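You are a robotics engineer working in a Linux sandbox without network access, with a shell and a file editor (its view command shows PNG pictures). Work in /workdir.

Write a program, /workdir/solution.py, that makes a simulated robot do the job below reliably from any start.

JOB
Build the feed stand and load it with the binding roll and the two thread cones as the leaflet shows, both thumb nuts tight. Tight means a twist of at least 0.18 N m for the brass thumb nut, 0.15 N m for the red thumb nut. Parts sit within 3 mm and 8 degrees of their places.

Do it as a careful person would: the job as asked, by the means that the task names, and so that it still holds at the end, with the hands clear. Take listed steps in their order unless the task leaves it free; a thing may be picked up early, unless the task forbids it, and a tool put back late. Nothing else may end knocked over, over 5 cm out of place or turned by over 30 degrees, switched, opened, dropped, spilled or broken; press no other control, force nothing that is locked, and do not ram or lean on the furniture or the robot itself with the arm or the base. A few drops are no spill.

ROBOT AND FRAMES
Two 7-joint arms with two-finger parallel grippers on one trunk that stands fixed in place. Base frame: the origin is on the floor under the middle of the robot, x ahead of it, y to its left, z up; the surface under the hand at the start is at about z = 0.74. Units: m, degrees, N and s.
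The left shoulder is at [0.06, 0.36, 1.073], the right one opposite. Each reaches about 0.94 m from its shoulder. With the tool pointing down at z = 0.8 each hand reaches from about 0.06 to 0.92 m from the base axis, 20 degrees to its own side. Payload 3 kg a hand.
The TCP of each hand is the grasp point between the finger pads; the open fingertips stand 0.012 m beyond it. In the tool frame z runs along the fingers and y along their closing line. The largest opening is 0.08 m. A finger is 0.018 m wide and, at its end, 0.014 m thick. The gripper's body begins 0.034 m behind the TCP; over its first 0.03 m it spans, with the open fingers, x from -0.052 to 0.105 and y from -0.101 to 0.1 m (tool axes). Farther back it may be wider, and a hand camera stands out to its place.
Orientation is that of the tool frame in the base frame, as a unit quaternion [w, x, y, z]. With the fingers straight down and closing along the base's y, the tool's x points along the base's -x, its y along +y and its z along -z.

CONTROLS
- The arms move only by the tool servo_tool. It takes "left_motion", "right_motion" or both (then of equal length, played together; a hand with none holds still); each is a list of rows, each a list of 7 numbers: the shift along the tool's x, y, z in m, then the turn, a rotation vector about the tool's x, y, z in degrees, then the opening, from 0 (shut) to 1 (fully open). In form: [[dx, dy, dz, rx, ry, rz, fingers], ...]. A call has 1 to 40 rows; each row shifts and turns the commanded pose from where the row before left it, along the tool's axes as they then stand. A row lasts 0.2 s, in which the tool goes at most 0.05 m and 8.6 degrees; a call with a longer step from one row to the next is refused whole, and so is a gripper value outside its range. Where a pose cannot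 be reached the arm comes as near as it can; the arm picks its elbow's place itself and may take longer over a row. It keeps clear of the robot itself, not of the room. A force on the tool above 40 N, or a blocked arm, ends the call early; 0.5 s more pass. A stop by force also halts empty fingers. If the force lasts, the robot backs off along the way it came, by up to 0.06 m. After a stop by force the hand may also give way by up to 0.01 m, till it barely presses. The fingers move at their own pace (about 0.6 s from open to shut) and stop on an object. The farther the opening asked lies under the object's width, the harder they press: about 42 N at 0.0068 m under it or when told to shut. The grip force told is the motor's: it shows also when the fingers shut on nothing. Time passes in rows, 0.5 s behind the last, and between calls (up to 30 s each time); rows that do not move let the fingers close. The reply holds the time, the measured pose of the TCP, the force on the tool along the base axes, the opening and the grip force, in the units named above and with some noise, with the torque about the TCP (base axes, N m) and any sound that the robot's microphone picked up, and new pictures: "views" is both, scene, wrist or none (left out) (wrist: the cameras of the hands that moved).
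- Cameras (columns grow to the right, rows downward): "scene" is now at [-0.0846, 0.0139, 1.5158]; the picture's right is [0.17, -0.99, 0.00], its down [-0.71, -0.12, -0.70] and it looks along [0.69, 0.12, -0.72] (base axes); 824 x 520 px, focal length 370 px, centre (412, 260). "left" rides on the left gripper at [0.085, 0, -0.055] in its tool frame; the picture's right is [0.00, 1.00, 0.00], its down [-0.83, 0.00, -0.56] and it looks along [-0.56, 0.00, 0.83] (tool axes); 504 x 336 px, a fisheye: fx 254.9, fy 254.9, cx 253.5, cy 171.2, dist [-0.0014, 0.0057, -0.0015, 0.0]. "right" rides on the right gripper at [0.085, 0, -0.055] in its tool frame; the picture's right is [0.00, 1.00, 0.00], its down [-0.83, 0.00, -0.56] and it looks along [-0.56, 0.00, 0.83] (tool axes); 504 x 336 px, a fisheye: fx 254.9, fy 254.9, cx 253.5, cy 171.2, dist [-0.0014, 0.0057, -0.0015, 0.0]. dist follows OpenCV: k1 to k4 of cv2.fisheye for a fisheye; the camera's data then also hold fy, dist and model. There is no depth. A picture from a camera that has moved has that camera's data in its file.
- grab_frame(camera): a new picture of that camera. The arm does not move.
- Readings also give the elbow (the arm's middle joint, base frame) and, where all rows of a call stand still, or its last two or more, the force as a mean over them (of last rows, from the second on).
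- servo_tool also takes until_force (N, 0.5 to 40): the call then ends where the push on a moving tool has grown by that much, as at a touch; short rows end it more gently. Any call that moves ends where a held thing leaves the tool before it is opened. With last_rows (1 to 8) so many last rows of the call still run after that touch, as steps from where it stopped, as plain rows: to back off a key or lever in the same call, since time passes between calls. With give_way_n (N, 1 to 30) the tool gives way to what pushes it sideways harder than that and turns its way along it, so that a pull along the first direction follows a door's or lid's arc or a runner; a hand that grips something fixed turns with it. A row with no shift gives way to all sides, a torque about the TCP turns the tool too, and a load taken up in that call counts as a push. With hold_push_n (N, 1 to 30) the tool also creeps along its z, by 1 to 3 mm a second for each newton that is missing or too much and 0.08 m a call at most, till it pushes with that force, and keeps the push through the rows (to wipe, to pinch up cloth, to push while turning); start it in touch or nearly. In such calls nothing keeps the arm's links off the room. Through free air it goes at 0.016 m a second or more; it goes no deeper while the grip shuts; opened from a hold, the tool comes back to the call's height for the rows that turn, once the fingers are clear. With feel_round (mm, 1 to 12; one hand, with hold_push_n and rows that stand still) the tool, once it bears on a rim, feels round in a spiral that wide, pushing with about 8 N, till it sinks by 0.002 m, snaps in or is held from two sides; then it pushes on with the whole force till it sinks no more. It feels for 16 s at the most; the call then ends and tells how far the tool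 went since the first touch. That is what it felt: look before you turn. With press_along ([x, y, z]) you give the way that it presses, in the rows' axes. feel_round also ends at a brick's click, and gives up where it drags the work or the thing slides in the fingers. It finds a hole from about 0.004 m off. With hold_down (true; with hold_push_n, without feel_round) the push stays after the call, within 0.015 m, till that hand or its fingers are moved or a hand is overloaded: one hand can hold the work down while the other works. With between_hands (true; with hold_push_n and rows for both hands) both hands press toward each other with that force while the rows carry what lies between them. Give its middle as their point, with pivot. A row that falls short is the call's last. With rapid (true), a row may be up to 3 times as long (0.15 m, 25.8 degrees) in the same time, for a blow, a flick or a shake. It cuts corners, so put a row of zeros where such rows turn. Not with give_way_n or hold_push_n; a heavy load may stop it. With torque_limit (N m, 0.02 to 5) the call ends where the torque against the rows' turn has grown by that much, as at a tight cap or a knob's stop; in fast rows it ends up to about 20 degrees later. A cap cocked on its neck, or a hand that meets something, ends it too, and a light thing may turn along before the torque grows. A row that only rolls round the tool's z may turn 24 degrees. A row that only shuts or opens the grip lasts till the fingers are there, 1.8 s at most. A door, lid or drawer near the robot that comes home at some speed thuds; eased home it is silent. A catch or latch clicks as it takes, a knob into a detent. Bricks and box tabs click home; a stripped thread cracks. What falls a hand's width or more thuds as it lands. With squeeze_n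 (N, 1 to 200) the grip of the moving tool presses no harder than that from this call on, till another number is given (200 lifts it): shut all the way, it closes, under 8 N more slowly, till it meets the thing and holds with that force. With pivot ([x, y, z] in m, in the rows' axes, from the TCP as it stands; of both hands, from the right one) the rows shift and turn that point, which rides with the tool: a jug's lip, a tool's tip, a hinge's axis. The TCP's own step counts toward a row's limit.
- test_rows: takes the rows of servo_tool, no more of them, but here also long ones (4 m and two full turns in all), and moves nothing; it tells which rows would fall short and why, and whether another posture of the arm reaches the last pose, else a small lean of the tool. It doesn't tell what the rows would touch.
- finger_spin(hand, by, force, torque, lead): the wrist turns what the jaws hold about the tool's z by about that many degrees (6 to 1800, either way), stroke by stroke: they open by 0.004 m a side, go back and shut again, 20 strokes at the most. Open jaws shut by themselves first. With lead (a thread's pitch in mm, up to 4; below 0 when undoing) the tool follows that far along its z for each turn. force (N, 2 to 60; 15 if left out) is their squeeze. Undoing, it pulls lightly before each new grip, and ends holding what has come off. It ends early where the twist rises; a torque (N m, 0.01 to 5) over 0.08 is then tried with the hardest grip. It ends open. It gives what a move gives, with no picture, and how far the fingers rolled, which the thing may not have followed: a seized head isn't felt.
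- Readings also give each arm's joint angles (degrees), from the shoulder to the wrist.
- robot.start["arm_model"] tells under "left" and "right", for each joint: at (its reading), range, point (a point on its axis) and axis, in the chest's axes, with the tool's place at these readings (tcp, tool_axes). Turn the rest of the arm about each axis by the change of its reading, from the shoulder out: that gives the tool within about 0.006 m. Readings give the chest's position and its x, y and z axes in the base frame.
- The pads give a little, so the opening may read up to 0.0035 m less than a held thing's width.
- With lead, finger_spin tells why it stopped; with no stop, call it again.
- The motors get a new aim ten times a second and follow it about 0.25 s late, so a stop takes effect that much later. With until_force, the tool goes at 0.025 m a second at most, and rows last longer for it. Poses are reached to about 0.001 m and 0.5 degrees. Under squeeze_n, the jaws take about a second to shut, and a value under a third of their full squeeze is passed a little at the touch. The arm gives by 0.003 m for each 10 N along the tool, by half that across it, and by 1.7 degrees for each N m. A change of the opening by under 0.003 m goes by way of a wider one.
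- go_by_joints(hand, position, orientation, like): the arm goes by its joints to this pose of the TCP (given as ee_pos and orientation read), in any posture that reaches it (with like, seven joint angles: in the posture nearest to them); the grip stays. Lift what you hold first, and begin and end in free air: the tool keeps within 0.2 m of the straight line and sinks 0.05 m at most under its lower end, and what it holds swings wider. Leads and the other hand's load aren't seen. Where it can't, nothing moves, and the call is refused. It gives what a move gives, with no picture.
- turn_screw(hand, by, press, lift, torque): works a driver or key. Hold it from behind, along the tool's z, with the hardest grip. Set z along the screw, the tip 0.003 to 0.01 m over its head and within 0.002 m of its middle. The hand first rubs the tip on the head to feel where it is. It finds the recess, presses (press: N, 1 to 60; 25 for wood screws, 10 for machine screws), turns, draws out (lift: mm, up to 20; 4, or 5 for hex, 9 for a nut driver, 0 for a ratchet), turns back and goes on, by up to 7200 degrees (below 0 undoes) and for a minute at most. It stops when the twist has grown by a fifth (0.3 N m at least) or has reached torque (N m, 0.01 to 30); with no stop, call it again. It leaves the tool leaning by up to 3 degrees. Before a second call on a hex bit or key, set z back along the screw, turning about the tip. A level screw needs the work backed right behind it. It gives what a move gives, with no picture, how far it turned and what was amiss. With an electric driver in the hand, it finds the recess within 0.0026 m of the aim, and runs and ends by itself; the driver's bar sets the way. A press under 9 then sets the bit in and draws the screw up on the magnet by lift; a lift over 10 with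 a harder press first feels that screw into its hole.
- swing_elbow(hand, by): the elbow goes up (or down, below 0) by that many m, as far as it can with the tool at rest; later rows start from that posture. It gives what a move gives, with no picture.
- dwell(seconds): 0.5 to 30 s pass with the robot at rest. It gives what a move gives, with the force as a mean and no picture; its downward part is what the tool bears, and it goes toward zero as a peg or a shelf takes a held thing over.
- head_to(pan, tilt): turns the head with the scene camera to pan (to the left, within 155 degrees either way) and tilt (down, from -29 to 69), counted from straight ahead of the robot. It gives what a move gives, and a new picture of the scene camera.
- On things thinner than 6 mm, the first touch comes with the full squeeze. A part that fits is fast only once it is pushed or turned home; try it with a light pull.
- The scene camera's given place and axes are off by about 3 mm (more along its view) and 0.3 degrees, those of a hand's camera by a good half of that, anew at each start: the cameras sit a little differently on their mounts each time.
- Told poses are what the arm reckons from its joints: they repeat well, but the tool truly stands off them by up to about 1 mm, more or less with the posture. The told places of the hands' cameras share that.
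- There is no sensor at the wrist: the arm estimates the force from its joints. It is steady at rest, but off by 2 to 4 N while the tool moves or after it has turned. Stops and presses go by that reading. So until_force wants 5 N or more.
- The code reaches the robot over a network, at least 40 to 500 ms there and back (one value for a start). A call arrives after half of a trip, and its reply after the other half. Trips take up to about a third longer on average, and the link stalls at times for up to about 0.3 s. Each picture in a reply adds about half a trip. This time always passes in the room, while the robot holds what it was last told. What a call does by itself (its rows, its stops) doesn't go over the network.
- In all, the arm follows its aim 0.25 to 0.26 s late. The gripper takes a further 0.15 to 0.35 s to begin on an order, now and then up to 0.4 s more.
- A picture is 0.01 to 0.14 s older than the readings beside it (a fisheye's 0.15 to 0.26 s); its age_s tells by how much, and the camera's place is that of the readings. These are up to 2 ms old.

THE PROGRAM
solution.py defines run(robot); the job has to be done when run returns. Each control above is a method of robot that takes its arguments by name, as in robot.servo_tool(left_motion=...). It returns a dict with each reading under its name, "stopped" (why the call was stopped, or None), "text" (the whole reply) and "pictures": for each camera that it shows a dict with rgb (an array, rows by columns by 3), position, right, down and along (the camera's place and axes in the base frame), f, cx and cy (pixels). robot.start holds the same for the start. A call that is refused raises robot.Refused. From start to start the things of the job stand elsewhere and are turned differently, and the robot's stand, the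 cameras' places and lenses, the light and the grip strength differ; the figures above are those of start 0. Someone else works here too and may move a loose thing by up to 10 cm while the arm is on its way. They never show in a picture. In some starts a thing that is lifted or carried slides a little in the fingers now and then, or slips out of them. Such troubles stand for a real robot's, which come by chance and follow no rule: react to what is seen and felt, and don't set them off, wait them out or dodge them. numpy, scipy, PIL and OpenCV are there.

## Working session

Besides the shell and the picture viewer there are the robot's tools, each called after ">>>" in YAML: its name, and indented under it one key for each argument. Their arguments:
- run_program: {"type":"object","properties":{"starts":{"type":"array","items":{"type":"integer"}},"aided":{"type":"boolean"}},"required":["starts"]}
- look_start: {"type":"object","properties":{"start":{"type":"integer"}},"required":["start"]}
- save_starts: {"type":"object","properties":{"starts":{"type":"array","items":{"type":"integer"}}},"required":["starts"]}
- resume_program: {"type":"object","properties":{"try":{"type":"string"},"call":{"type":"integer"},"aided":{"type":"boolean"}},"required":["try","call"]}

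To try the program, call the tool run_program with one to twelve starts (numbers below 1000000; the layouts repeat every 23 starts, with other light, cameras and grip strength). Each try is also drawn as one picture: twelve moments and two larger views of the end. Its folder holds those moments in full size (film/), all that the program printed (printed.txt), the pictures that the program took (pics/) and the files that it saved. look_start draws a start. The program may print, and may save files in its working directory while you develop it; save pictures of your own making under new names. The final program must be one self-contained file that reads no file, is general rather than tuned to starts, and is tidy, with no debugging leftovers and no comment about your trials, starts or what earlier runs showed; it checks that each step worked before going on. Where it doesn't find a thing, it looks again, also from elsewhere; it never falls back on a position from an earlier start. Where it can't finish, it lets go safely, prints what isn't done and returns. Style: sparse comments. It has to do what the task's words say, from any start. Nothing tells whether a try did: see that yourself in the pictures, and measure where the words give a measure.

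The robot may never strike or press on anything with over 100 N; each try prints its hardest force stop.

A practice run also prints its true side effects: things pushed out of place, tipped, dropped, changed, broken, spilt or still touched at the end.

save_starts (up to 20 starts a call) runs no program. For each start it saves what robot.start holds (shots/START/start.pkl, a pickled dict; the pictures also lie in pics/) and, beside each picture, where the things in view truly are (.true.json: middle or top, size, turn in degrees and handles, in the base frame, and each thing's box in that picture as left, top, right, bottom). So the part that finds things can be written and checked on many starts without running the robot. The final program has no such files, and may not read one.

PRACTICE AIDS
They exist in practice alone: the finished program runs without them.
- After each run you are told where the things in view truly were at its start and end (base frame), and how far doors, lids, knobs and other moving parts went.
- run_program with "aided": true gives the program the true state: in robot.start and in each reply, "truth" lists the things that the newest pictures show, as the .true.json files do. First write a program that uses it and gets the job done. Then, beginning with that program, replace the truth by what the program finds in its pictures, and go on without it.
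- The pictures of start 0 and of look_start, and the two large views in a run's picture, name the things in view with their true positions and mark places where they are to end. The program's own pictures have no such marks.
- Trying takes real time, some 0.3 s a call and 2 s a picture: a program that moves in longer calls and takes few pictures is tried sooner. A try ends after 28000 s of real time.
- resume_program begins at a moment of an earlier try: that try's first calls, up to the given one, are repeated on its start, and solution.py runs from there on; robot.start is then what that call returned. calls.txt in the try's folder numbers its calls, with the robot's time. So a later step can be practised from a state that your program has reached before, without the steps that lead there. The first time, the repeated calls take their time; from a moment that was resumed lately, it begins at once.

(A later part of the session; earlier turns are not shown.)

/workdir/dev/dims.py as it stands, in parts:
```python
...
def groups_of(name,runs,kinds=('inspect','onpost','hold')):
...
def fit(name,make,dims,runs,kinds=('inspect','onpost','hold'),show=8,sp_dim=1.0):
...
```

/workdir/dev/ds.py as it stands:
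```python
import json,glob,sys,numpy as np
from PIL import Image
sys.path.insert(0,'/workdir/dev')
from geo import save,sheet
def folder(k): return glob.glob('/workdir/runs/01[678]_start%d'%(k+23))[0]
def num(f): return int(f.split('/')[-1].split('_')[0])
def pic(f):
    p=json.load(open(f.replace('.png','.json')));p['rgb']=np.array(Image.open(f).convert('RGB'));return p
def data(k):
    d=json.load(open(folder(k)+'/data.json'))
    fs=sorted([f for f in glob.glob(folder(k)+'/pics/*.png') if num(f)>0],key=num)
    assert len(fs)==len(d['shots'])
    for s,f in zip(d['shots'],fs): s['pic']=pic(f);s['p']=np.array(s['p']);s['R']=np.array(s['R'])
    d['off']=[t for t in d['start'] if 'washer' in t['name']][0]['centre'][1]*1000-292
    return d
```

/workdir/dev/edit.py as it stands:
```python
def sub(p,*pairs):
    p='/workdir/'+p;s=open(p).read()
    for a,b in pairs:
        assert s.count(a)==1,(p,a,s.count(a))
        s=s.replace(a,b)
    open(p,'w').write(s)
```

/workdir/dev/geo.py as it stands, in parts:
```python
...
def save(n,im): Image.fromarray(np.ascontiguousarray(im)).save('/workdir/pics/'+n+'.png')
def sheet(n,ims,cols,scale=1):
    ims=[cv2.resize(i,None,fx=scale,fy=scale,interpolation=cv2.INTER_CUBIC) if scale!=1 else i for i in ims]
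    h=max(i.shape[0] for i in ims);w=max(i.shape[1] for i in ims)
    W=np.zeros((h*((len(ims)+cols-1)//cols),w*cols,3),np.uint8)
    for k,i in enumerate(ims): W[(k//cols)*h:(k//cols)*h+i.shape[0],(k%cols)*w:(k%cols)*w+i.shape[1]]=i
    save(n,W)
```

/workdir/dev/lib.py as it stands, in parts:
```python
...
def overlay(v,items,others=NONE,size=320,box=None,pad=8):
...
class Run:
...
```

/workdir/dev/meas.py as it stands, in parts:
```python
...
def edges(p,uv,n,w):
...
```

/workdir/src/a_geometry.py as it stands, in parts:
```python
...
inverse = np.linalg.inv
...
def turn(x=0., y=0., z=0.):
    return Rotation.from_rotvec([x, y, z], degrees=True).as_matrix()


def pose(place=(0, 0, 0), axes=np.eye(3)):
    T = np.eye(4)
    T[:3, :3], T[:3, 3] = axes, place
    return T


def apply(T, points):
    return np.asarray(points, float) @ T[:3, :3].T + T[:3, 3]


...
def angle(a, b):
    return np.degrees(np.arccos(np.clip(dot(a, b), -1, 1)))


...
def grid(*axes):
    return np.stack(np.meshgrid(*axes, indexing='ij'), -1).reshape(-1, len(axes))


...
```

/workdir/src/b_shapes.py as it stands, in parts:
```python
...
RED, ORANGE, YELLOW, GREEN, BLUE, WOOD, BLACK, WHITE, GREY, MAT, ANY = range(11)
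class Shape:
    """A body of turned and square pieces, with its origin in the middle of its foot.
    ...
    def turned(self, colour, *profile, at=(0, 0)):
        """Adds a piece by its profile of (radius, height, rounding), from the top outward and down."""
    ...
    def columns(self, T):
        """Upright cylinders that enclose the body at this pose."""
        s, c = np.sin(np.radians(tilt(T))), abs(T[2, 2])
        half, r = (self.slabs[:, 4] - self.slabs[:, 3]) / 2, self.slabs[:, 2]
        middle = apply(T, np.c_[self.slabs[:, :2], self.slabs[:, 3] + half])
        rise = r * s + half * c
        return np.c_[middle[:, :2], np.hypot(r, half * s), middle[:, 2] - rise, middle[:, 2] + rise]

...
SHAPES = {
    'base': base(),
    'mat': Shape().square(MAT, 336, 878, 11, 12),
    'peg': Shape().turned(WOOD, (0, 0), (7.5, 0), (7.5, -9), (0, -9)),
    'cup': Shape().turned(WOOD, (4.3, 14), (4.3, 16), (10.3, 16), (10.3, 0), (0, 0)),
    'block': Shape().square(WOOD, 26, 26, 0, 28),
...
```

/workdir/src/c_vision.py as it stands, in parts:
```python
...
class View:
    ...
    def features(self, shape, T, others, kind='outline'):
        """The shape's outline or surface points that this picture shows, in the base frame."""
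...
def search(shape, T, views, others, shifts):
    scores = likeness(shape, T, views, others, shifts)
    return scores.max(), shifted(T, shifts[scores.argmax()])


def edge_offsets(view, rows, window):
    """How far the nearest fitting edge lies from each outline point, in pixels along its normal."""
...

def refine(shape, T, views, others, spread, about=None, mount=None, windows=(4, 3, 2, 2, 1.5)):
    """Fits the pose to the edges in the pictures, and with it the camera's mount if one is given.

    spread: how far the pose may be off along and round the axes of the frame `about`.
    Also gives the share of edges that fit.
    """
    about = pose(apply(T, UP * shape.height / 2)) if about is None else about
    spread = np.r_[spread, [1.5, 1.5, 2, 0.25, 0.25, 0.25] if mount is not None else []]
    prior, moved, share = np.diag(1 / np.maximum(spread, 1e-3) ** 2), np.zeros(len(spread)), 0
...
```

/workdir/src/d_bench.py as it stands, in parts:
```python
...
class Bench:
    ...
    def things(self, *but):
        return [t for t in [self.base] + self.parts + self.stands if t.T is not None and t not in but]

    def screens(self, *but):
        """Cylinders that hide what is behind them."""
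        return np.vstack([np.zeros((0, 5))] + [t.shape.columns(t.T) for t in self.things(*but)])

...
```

```bash
cd /workdir/dev; python - <<'E'
from edit import sub
sub('src/d_bench.py',("[t.shape.columns(t.T) for t in self.things(*but)])","[t.shape.columns(t.T) for t in self.things(*but)]) - [0, 0, 0, 0, 1.5]"))
sub('src/c_vision.py',("def refine(",'''def support(shape, T, views, others):
    """How much edge lies on the outline beyond what chance would give, as a share of the shape's edge points."""
    total = 0
    for view in views:
        rows, _ = view.features(shape, T, others)
        if len(rows):
            offsets, weights, _ = edge_offsets(view, rows, 2)
            total += (weights * np.exp(-(offsets / 0.7) ** 2) - 0.12).sum()
    return total / len(shape.edges) / len(views)


def refine('''))
E
cat > t30.py <<'E'
from lib import *
rng=np.random.default_rng(0)
def est(shape,hold,view,others):
    tool=view.tool;T0=tool@hold
    firm,_=refine(shape,T0,[view],others,[0.6,0.3,0.6,0.3,0.7,0.3],tool,windows=(3,2,1.5,1.5))
    shifts=grid(np.arange(-7.,8),[0],np.arange(-6.,14))@tool[:3,:3].T;C=[]
    for a in (0,-3,3,-6,6,-10,10,-15,15,-21,21,-28,28):
        _,T=search(shape,tool@pose(axes=turn(y=a))@hold,[view],others,shifts)
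        T,_=refine(shape,T,[view],others,[2,0.4,2,0.5,3,0.5],tool,windows=(4,3,2,1.5))
        C.append((support(shape,T,[view],others),T))
    s,T=max(C,key=first)
    return (support(shape,firm,[view],others),firm),(s,T)
def err(sh,A,B): return np.linalg.norm((A[:3,3]-B[:3,3])[:2]),A[2,3]-B[2,3],angle(A[:3,2],B[:3,2])
seen={}
for n in sys.argv[1:]:
    r=Run(n)
    for f in r.fits:
        if f['kind']!='hold' or seen.get((n,f['name']),0)>=2: continue
        seen[n,f['name']]=seen.get((n,f['name']),0)+1
        v=r.view(f['views'][0]);sh=SHAPES[f['name']];hold=inverse(v.tool)@f['before'];o=f['others']-[0,0,0,0,1.5]
        (a,F),(b,S)=est(sh,hold,v,o);line='%-7s %-13s firm %.3f slid %.3f d %4.1f %4.1f %4.1f |'%(n,f['name'],a,b,*err(sh,S,F))
        for k in range(2):
            d=pose((rng.uniform(-4,4),0,rng.uniform(-7,0)),turn(y=rng.uniform(-10,10)))
            (a2,F2),(b2,S2)=est(sh,d@hold,v,o);line+=' %.2f/%.2f e %4.1f %4.1f %4.1f |'%(a2,b2,*err(sh,S2,F))
        print(line,flush=True)
E
time (OMP_NUM_THREADS=1 python t30.py 022_5 022_1 > /tmp/a.txt & OMP_NUM_THREADS=1 python t30.py 022_6 022_16 >/tmp/b.txt; wait); sort -k2,3 /tmp/a.txt /tmp/b.txt
```

```text
022_5   brass nut     firm 0.066 slid 0.084 d  3.3 -2.1  4.5 | 0.01/0.08 e  1.9 -1.2  2.8 | -0.02/0.08 e  3.4 -2.2  4.7 |
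022_6   brass nut     firm 0.016 slid 0.050 d  3.9 -2.7  6.1 | -0.01/0.05 e  3.5 -2.3  6.2 | -0.02/0.05 e  4.0 -2.7  6.4 |
022_5   holder        firm -0.008 slid 0.009 d  0.3  1.0  3.2 | -0.06/0.00 e  9.7  4.7 27.3 | -0.02/0.02 e  2.4  1.1 20.5 |
022_5   holder        firm -0.017 slid 0.003 d 10.5 -9.7 26.0 | -0.03/-0.01 e 10.1 -9.5 25.1 | -0.06/-0.01 e 13.3  6.0 32.6 |
022_6   holder        firm 0.051 slid 0.075 d  1.9 -0.4  0.1 | -0.03/0.07 e  1.6 -0.3  0.4 | -0.03/0.07 e  4.9 -0.9  0.1 |
022_5   pad           firm 0.163 slid 0.183 d  0.1 -0.0  0.3 | 0.02/0.18 e  0.0  0.0  0.4 | -0.00/0.18 e  0.4  0.4  0.8 |
022_5   pad           firm 0.208 slid 0.223 d  0.2 -0.2  0.3 | 0.21/0.21 e  0.5 -0.3  0.4 | -0.01/0.21 e  0.4 -0.3  0.4 |
022_6   pad           firm 0.186 slid 0.208 d  0.3 -0.2  0.4 | 0.19/0.21 e  0.1 -0.0  0.3 | 0.01/0.21 e  0.1  0.0  0.4 |
022_6   pad           firm 0.218 slid 0.227 d  0.6 -0.5  0.6 | -0.02/0.23 e  0.3 -0.2  0.2 | 0.02/0.23 e  0.6 -0.5  0.6 |
022_5   pin           firm 0.299 slid 0.416 d  2.2 -2.6  3.2 | 0.17/0.41 e  2.0 -2.3  3.0 | 0.09/0.40 e 11.8  0.3  7.6 |
022_5   pin           firm 0.322 slid 0.497 d  0.9  2.2  2.8 | 0.21/0.50 e  0.9  2.2  2.9 | 0.19/0.49 e  0.8  2.0  2.7 |
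022_6   pin           firm 0.272 slid 0.388 d  1.4  2.9  3.3 | 0.19/0.40 e  6.4  2.5  7.5 | 0.14/0.41 e  6.9  1.9  7.0 |
022_6   pin           firm 0.590 slid 0.630 d  1.4  2.5  2.9 | 0.45/0.60 e  0.2  0.4  0.4 | 0.24/0.62 e  1.3  2.4  2.8 |
022_5   plate         firm -0.039 slid 0.013 d  0.5  7.4 19.9 | -0.01/0.02 e  1.0  7.6 19.2 | -0.04/0.02 e  1.0  7.6 19.1 |
022_5   plate         firm 0.145 slid 0.147 d  0.2 -0.2  0.2 | -0.08/0.15 e  0.2 -0.2  0.2 | -0.01/0.15 e  0.2 -0.1  0.2 |
022_6   plate         firm 0.171 slid 0.170 d  0.1 -0.0  0.0 | -0.04/0.17 e  0.3  0.1  0.1 | -0.01/0.17 e  0.4 -0.2  0.2 |
022_6   plate         firm 0.189 slid 0.190 d  0.1  0.1  0.1 | -0.05/0.19 e  0.1 -0.1  0.1 | 0.01/0.19 e  0.1 -0.1  0.1 |
022_1   roll          firm 0.228 slid 0.243 d  0.1  0.0  0.1 | -0.00/0.24 e  0.1  0.0  0.1 | -0.02/0.24 e  0.0  0.0  0.1 |
022_5   roll          firm 0.260 slid 0.264 d  0.0 -0.0  0.0 | -0.04/0.26 e  0.1 -0.0  0.0 | 0.01/0.26 e  0.1 -0.0  0.1 |
022_6   roll          firm 0.294 slid 0.295 d  0.0  0.0  0.1 | -0.04/0.30 e  0.0  0.0  0.1 | -0.03/0.30 e  0.0 -0.0  0.1 |
022_1   roller        firm 0.061 slid 0.067 d  5.1 -6.5  6.6 | 0.01/0.06 e  0.6 -0.7  0.5 | -0.03/0.06 e  0.4 -0.4  0.2 |
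022_5   roller        firm 0.113 slid 0.106 d  0.5 -0.5  0.5 | -0.02/0.12 e  0.2 -0.2  0.3 | -0.01/0.10 e  0.9 -1.1  1.6 |
022_6   roller        firm 0.069 slid 0.070 d  5.0 -6.5  6.8 | -0.03/0.07 e  5.0 -6.6  6.8 | -0.02/0.07 e  5.3 -6.8  6.9 |
022_5   spring        firm 0.107 slid 0.169 d  6.3 -4.7  2.2 | 0.03/0.16 e  3.0 -1.2  2.9 | 0.04/0.16 e  3.4 -1.3  3.5 |
022_6   spring        firm 0.068 slid 0.145 d  4.9 -4.0  2.5 | 0.09/0.15 e  1.8  0.7 11.8 | 0.09/0.17 e  2.6 -0.0 11.6 |
022_1   washer        firm 0.238 slid 0.244 d  0.4 -0.3  0.4 | -0.00/0.24 e  0.1 -0.1  0.0 | 0.07/0.24 e  0.2 -0.2  0.2 |
022_5   washer        firm 0.233 slid 0.266 d  0.4 -0.3  0.4 | 0.19/0.26 e  0.1 -0.1  0.4 | -0.03/0.26 e  0.5 -0.4  0.4 |
022_6   washer        firm 0.308 slid 0.307 d  0.1  0.0  0.2 | 0.24/0.31 e  0.2 -0.2  0.1 | -0.02/0.31 e  0.2 -0.2  0.1 |
022_1   white flange  firm 0.049 slid 0.050 d  0.0  0.0  0.1 | -0.03/0.05 e  0.0  0.0  0.1 | -0.06/0.05 e  0.0  0.0  0.0 |
022_5   white flange  firm 0.061 slid 0.063 d  0.1 -0.1  0.1 | -0.03/0.06 e  0.1 -0.1  0.1 | 0.01/0.06 e  0.1 -0.1  0.1 |
022_6   white flange  firm 0.065 slid 0.063 d  0.0 -0.1  0.1 | -0.03/0.06 e  0.0 -0.0  0.1 | 0.01/0.06 e  0.0 -0.0  0.1 |
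022_5   yellow flange firm 0.165 slid 0.167 d  0.0 -0.0  0.0 | -0.03/0.17 e  0.0 -0.0  0.1 | 0.01/0.17 e  0.0 -0.0  0.0 |
022_6   yellow flange firm 0.165 slid 0.167 d  0.0 -0.0  0.1 | -0.04/0.17 e  0.0 -0.0  0.1 | 0.01/0.17 e  0.0 -0.0  0.1 |
022_16  brass nut     firm 0.081 slid 0.100 d  1.4  1.0  1.2 | -0.04/0.10 e  1.4  0.9  1.2 | -0.02/0.10 e  1.5  1.0  1.2 |
022_16  holder        firm 0.023 slid 0.010 d  5.7 -0.9 14.0 | -0.02/0.01 e  2.8 -0.5 11.7 | -0.03/0.03 e  0.5 -0.6  0.2 |
022_16  holder        firm 0.023 slid 0.025 d  1.6 -0.7  0.8 | -0.02/0.02 e  1.3 -0.4  1.3 | -0.04/0.03 e  1.3 -0.5  0.8 |
022_16  pad           firm 0.202 slid 0.206 d  0.4  0.4  0.8 | -0.03/0.20 e  0.9  0.8  1.2 | -0.04/0.20 e  0.7  0.6  1.0 |
022_16  pad           firm 0.233 slid 0.237 d  0.5  0.4  0.6 | -0.00/0.24 e  0.4  0.3  0.5 | -0.03/0.24 e  0.3  0.2  0.4 |
022_16  pin           firm 0.307 slid 0.589 d  2.0  5.0  3.3 | 0.22/0.54 e  1.3  3.8  2.0 | 0.31/0.57 e  1.6  4.2  2.5 |
022_16  pin           firm 0.513 slid 0.693 d  1.4  2.7  3.1 | 0.36/0.57 e  0.5  1.1  1.3 | 0.40/0.69 e  1.5  2.9  3.3 |
022_16  plate         firm 0.132 slid 0.147 d  1.3 -0.4  0.3 | -0.04/0.15 e  1.1 -0.4  0.3 | 0.02/0.15 e  1.1 -0.4  0.3 |
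022_16  plate         firm 0.159 slid 0.162 d  0.3  0.2  0.4 | 0.01/0.16 e  0.2  0.1  0.3 | 0.02/0.16 e  0.3  0.2  0.4 |
022_16  roll          firm 0.168 slid 0.172 d  0.0  0.0  0.1 | 0.03/0.17 e  0.0  0.0  0.1 | -0.03/0.18 e  0.0  0.0  0.1 |
022_16  roller        firm 0.062 slid 0.071 d  4.9 -6.4  7.3 | 0.04/0.07 e  4.9 -6.6  8.3 | 0.02/0.07 e  1.6 -1.9  2.2 |
022_16  spring        firm 0.114 slid 0.145 d  2.3 -1.4  0.2 | 0.05/0.15 e  2.5 -1.4  0.7 | 0.06/0.15 e  9.2 -5.3  2.7 |
022_16  washer        firm 0.269 slid 0.266 d  0.2 -0.1  0.2 | -0.02/0.27 e  0.0  0.0  0.1 | -0.00/0.27 e  0.1  0.0  0.1 |
022_16  white flange  firm 0.061 slid 0.062 d  0.0 -0.1  0.1 | -0.04/0.06 e  0.0 -0.1  0.1 | -0.03/0.06 e  0.0 -0.1  0.1 |
022_16  yellow flange firm 0.174 slid 0.172 d  0.0 -0.0  0.0 | -0.03/0.18 e  0.0 -0.0  0.0 | -0.03/0.17 e  0.0 -0.0  0.0 |
real	0m27.252s
user	0m43.041s
sys	0m0.527s
```

```bash
cd /workdir/dev; cat > t31.py <<'E'
from dims import *
R=['022_5','022_6','022_1','022_16'];ims=[]
for n in ('pin','spring','brass nut'):
    for k in ('inspect','hold','onpost'):
        G=groups_of(n,R,(k,)) if not(n=='brass nut' and k=='onpost') else []
        for g in G[:1]+G[-1:]:
            v=g['views'][-1];sh=SHAPES[n];box=apply(g['T'],sh.edges[:,:3]);ims+=[raw(v,box,380),overlay(v,[(sh,g['T'])],g['others'],380,box)]
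sheet('show',ims,4)
E
OMP_NUM_THREADS=1 python t31.py; python -c "
from PIL import Image
im=Image.open('/workdir/pics/show.png');print(im.size);im.resize((im.width*3//4,im.height*3//4),Image.LANCZOS).save('/workdir/pics/show.png')"
```

```text
(1520, 3040)
```

View /workdir/pics/show.png

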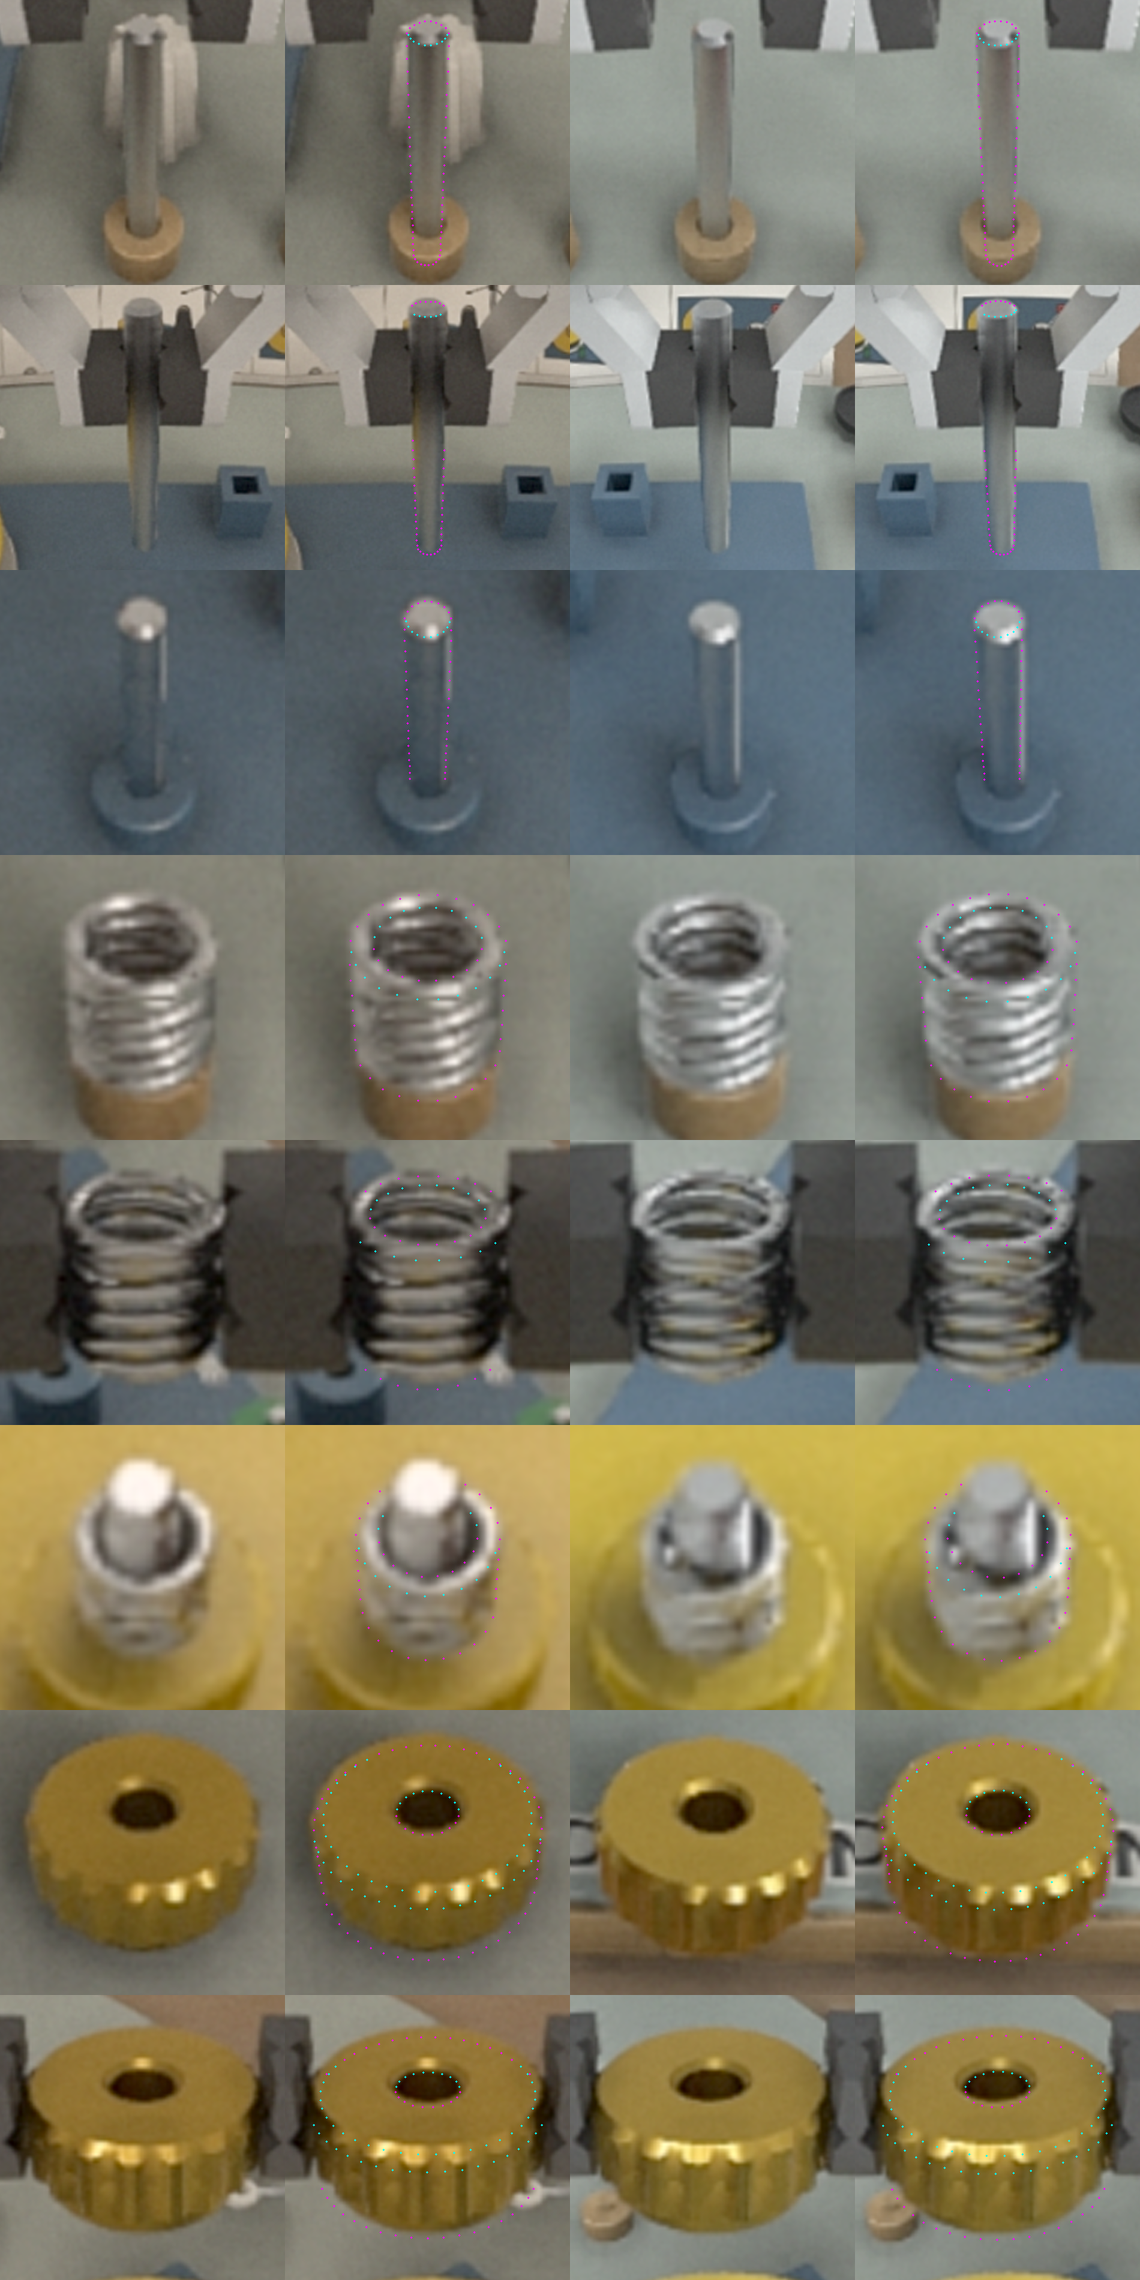

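```bash
cd /workdir/dev; cat > t32.py <<'E'
from dims import *
R=['022_5','022_6','022_1','022_16','021_5','021_6'];ims=[]
ims+=fit('pin',lambda r,t,q,f:Shape().turned(ANY,(0,t),(r,t,q),(r,f,q),(0,f)),dict(r=4,t=84,q=1.2,f=0),R,sp_dim=0.5)
ims+=fit('spring',lambda h,r,t,q,f:Shape().turned(ANY,(h,t-2),(h,t),(r,t,q),(r,f,q),(h,f)),dict(h=5.8,r=8,t=16,q=.8,f=0),R,sp_dim=0.6)
ims+=fit('brass nut',lambda h,c,a,r,t,f,b:Shape().turned(YELLOW,(h,t-3),(h,t-c),(h+c,t),(a,t),(r,t-b),(r,f+b),(a,f),(h,f)),dict(h=4.2,c=.8,a=14,r=15.3,t=14.8,f=.8,b=1.3),R,('inspect','hold'),sp_dim=0.6)
sheet('dims',ims,6)
E
OMP_NUM_THREADS=1 python t32.py; grep -h "onpost brass\|onpost pin\|onpost spring\|inspect pin\|inspect brass" ../runs/022_start{5,6,16}/log.txt | cut -c1-130
```

```text
pin 18
  median miss 0.408 share 0.64 {'r': 4.07, 't': 83.84, 'q': 0.98, 'f': 0.05}
   inspect likeness old [0.62 0.44 0.52 0.52 0.54 0.6 ] new [0.62 0.44 0.52 0.53 0.54 0.6 ]
      free dz [-0.1  0.5 -1.4 -0.3  0.3 -0.3]
   onpost likeness old [0.42 0.52 0.54 0.51 0.56 0.64] new [0.43 0.53 0.52 0.51 0.57 0.63]
      free dz [ 0.1  0.  -0.1  0.1 -0.  -0.1]
   hold likeness old [0.48 0.46 0.41 0.62 0.53 0.58] new [0.48 0.46 0.43 0.65 0.54 0.62]
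      free dz [ 0.5  0.7  0.1 -0.1  0.3  0.1]
spring 11
  median miss 0.426 share 0.74 {'h': 5.7, 'r': 7.61, 't': 16.11, 'q': 2.08, 'f': 0.11}
   inspect likeness old [0.83 0.82 0.73 0.78] new [0.83 0.89 0.81 0.83]
      free dz [ 0.1  0.1 -0.2  0.1]
   onpost likeness old [0.9  0.9  0.83] new [0.9  0.86 0.86]
      free dz [-0.  -0.1 -0.2]
   hold likeness old [0.72 0.71 0.71 0.67] new [0.84 0.82 0.89 0.85]
      free dz [-0.1  0.1  0.  -0. ]
brass nut 4
  median miss 0.326 share 0.68 {'h': 4.26, 'c': 0.97, 'a': 14.34, 'r': 15.26, 't': 15.37, 'f': 1.4, 'b': 1.91}
   inspect likeness old [0.85 0.89] new [0.99 1.  ]
      free dz [ 0.1 -0.1]
   hold likeness old [0.62 0.64] new [0.95 0.89]
      free dz [0.1 0.1]
 122   327   onpost spring [-0.2, -0.0, 0.3] t0.2 score 0.91 share 0.75 TRUE-est [-0.3, -0.0, 0.8] tilt 0
 123   331   inspect brass nut [-0.3, -0.7, -0.4] [-0.0, -0.1, 0.0] score 0.88 share 0.44 
 124   334   inspect brass nut [0.1, 0.8, 0.9] [-0.1, -0.1, -0.0] score 0.94 share 0.44 
 147   386   onpost brass nut [0.0, 0.1, 5.0] t0.6 score 0.80 share 0.47 
 163   426   onpost brass nut [0.1, -0.1, 2.8] t0.5 score 0.79 share 0.49 
 179   468   onpost brass nut [-0.0, 0.1, 0.3] t0.5 score 0.79 share 0.47 
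 195   506   onpost brass nut [0.2, -0.3, 0.2] t0.5 score 0.80 share 0.47 
 207   532   onpost brass nut [-0.1, -0.3, 0.4] t0.4 score 0.67 share 0.61 
 208   537   inspect pin [-0.4, 1.7, 0.4] [0.2, -0.3, 0.0] score 0.73 share 0.69 TRUE-est [0.7, -0.9, 0.4] tilt 0
 209   540   inspect pin [-0.0, -0.8, -0.8] [0.1, 0.2, 0.0] score 0.82 share 0.62 TRUE-est [0.6, -0.0, 1.2] tilt 0
 222   564   onpost pin [0.0, 0.3, 0.3] t0.4 score 0.42 share 0.67 TRUE-est [0.0, 0.0, 1.0] tilt 0
 225   573   inspect pin [-0.3, -0.1, 0.2] [-0.1, -0.3, 0.0] score 0.72 share 0.61 TRUE-est [0.6, 0.8, 0.3] tilt 0
 226   576   inspect pin [-0.1, 0.1, -0.2] [-0.1, 0.1, -0.0] score 0.74 share 0.61 TRUE-est [0.6, 0.6, 0.6] tilt 0
 239   600   onpost pin [-0.0, -0.4, -0.8] t0.2 score 0.48 share 0.67 TRUE-est [0.2, 0.9, 1.3] tilt 0
 122   304   onpost spring [-0.1, -0.3, 0.8] t0.2 score 0.93 share 0.58 TRUE-est [0.5, 0.2, 1.7] tilt 0
 124   312   inspect brass nut [1.0, 1.3, -1.4] [1.3, -1.1, 0.1] score 0.90 share 0.53 
 125   315   inspect brass nut [0.1, -0.8, 1.3] [0.1, 1.6, 0.0] score 0.93 share 0.47 
 148   369   onpost brass nut [0.2, -0.2, 5.1] t0.5 score 0.84 share 0.42 
 164   408   onpost brass nut [0.2, -0.1, 2.7] t0.6 score 0.85 share 0.47 
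 180   444   onpost brass nut [0.1, -0.0, 0.3] t0.5 score 0.81 share 0.44 
 196   482   onpost brass nut [0.2, 0.1, 0.1] t0.7 score 0.81 share 0.48 
 208   504   onpost brass nut [0.2, -0.0, -0.2] t0.5 score 0.65 share 0.53 
 209   510   inspect pin [-0.6, -0.5, 0.6] [0.2, 0.1, 0.0] score 0.79 share 0.74 TRUE-est [0.3, 1.3, 2.0] tilt 0
 210   513   inspect pin [0.2, 0.6, -0.9] [-0.8, 0.3, 0.0] score 0.79 share 0.60 TRUE-est [-0.1, 0.0, 2.9] tilt 0
 223   535   onpost pin [0.0, 0.6, -0.8] t0.4 score 0.43 share 0.60 TRUE-est [0.1, 0.0, 3.1] tilt 0
 225   541   inspect pin [-0.7, -0.2, 0.4] [0.4, 0.0, 0.0] score 0.76 share 0.68 TRUE-est [0.4, 1.1, 2.0] tilt 0
 226   545   inspect pin [0.1, 0.3, -0.5] [-0.8, 0.5, 0.0] score 0.78 share 0.59 TRUE-est [-0.1, 0.2, 2.5] tilt 0
 239   566   onpost pin [-0.0, -0.2, -0.6] t0.5 score 0.51 share 0.79 TRUE-est [0.4, 0.6, 2.9] tilt 0
 122   287   onpost spring [0.2, 0.1, -0.3] t0.1 score 0.85 share 0.60 TRUE-est [0.4, 0.7, 0.9] tilt 0
 123   290   inspect brass nut [0.6, -1.6, -1.8] [-2.9, -1.6, 0.1] score 0.93 share 0.54 
 124   293   inspect brass nut [-0.2, 1.5, 1.8] [1.2, -0.4, 0.0] score 0.96 share 0.49 
 147   343   onpost brass nut [0.1, -0.1, 5.3] t0.4 score 0.81 share 0.41 
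 163   380   onpost brass nut [0.1, 0.0, 2.5] t0.6 score 0.78 share 0.42 
 179   417   onpost brass nut [0.1, -0.1, 0.2] t0.5 score 0.77 share 0.41 
 195   453   onpost brass nut [0.1, -0.1, 0.1] t0.6 score 0.77 share 0.43 
 207   475   onpost brass nut [-0.4, -0.1, -0.0] t0.5 score 0.67 share 0.58 
 208   480   inspect pin [-0.5, 0.8, 0.3] [-0.0, -0.0, -0.0] score 0.76 share 0.70 TRUE-est [0.8, -0.9, 0.9] tilt 0
 209   483   inspect pin [0.5, -0.6, -1.0] [0.3, -0.1, 0.0] score 0.78 share 0.64 TRUE-est [0.4, -0.1, 1.9] tilt 0
 222   504   onpost pin [0.0, -0.1, -0.7] t0.1 score 0.56 share 0.88 TRUE-est [0.2, 0.8, 1.6] tilt 0
 223   507   inspect pin [-0.8, 0.7, 0.2] [-0.1, 0.2, 0.0] score 0.78 share 0.75 TRUE-est [0.7, -0.6, 1.0] tilt 0
 224   510   inspect pin [0.2, -0.4, -0.3] [0.2, 0.0, -0.0] score 0.82 share 0.67 TRUE-est [0.5, -0.1, 1.3] tilt 0
 237   531   onpost pin [-0.0, 0.9, -0.4] t0.5 score 0.61 share 0.69 TRUE-est [0.1, 0.1, 0.7] tilt 0
```

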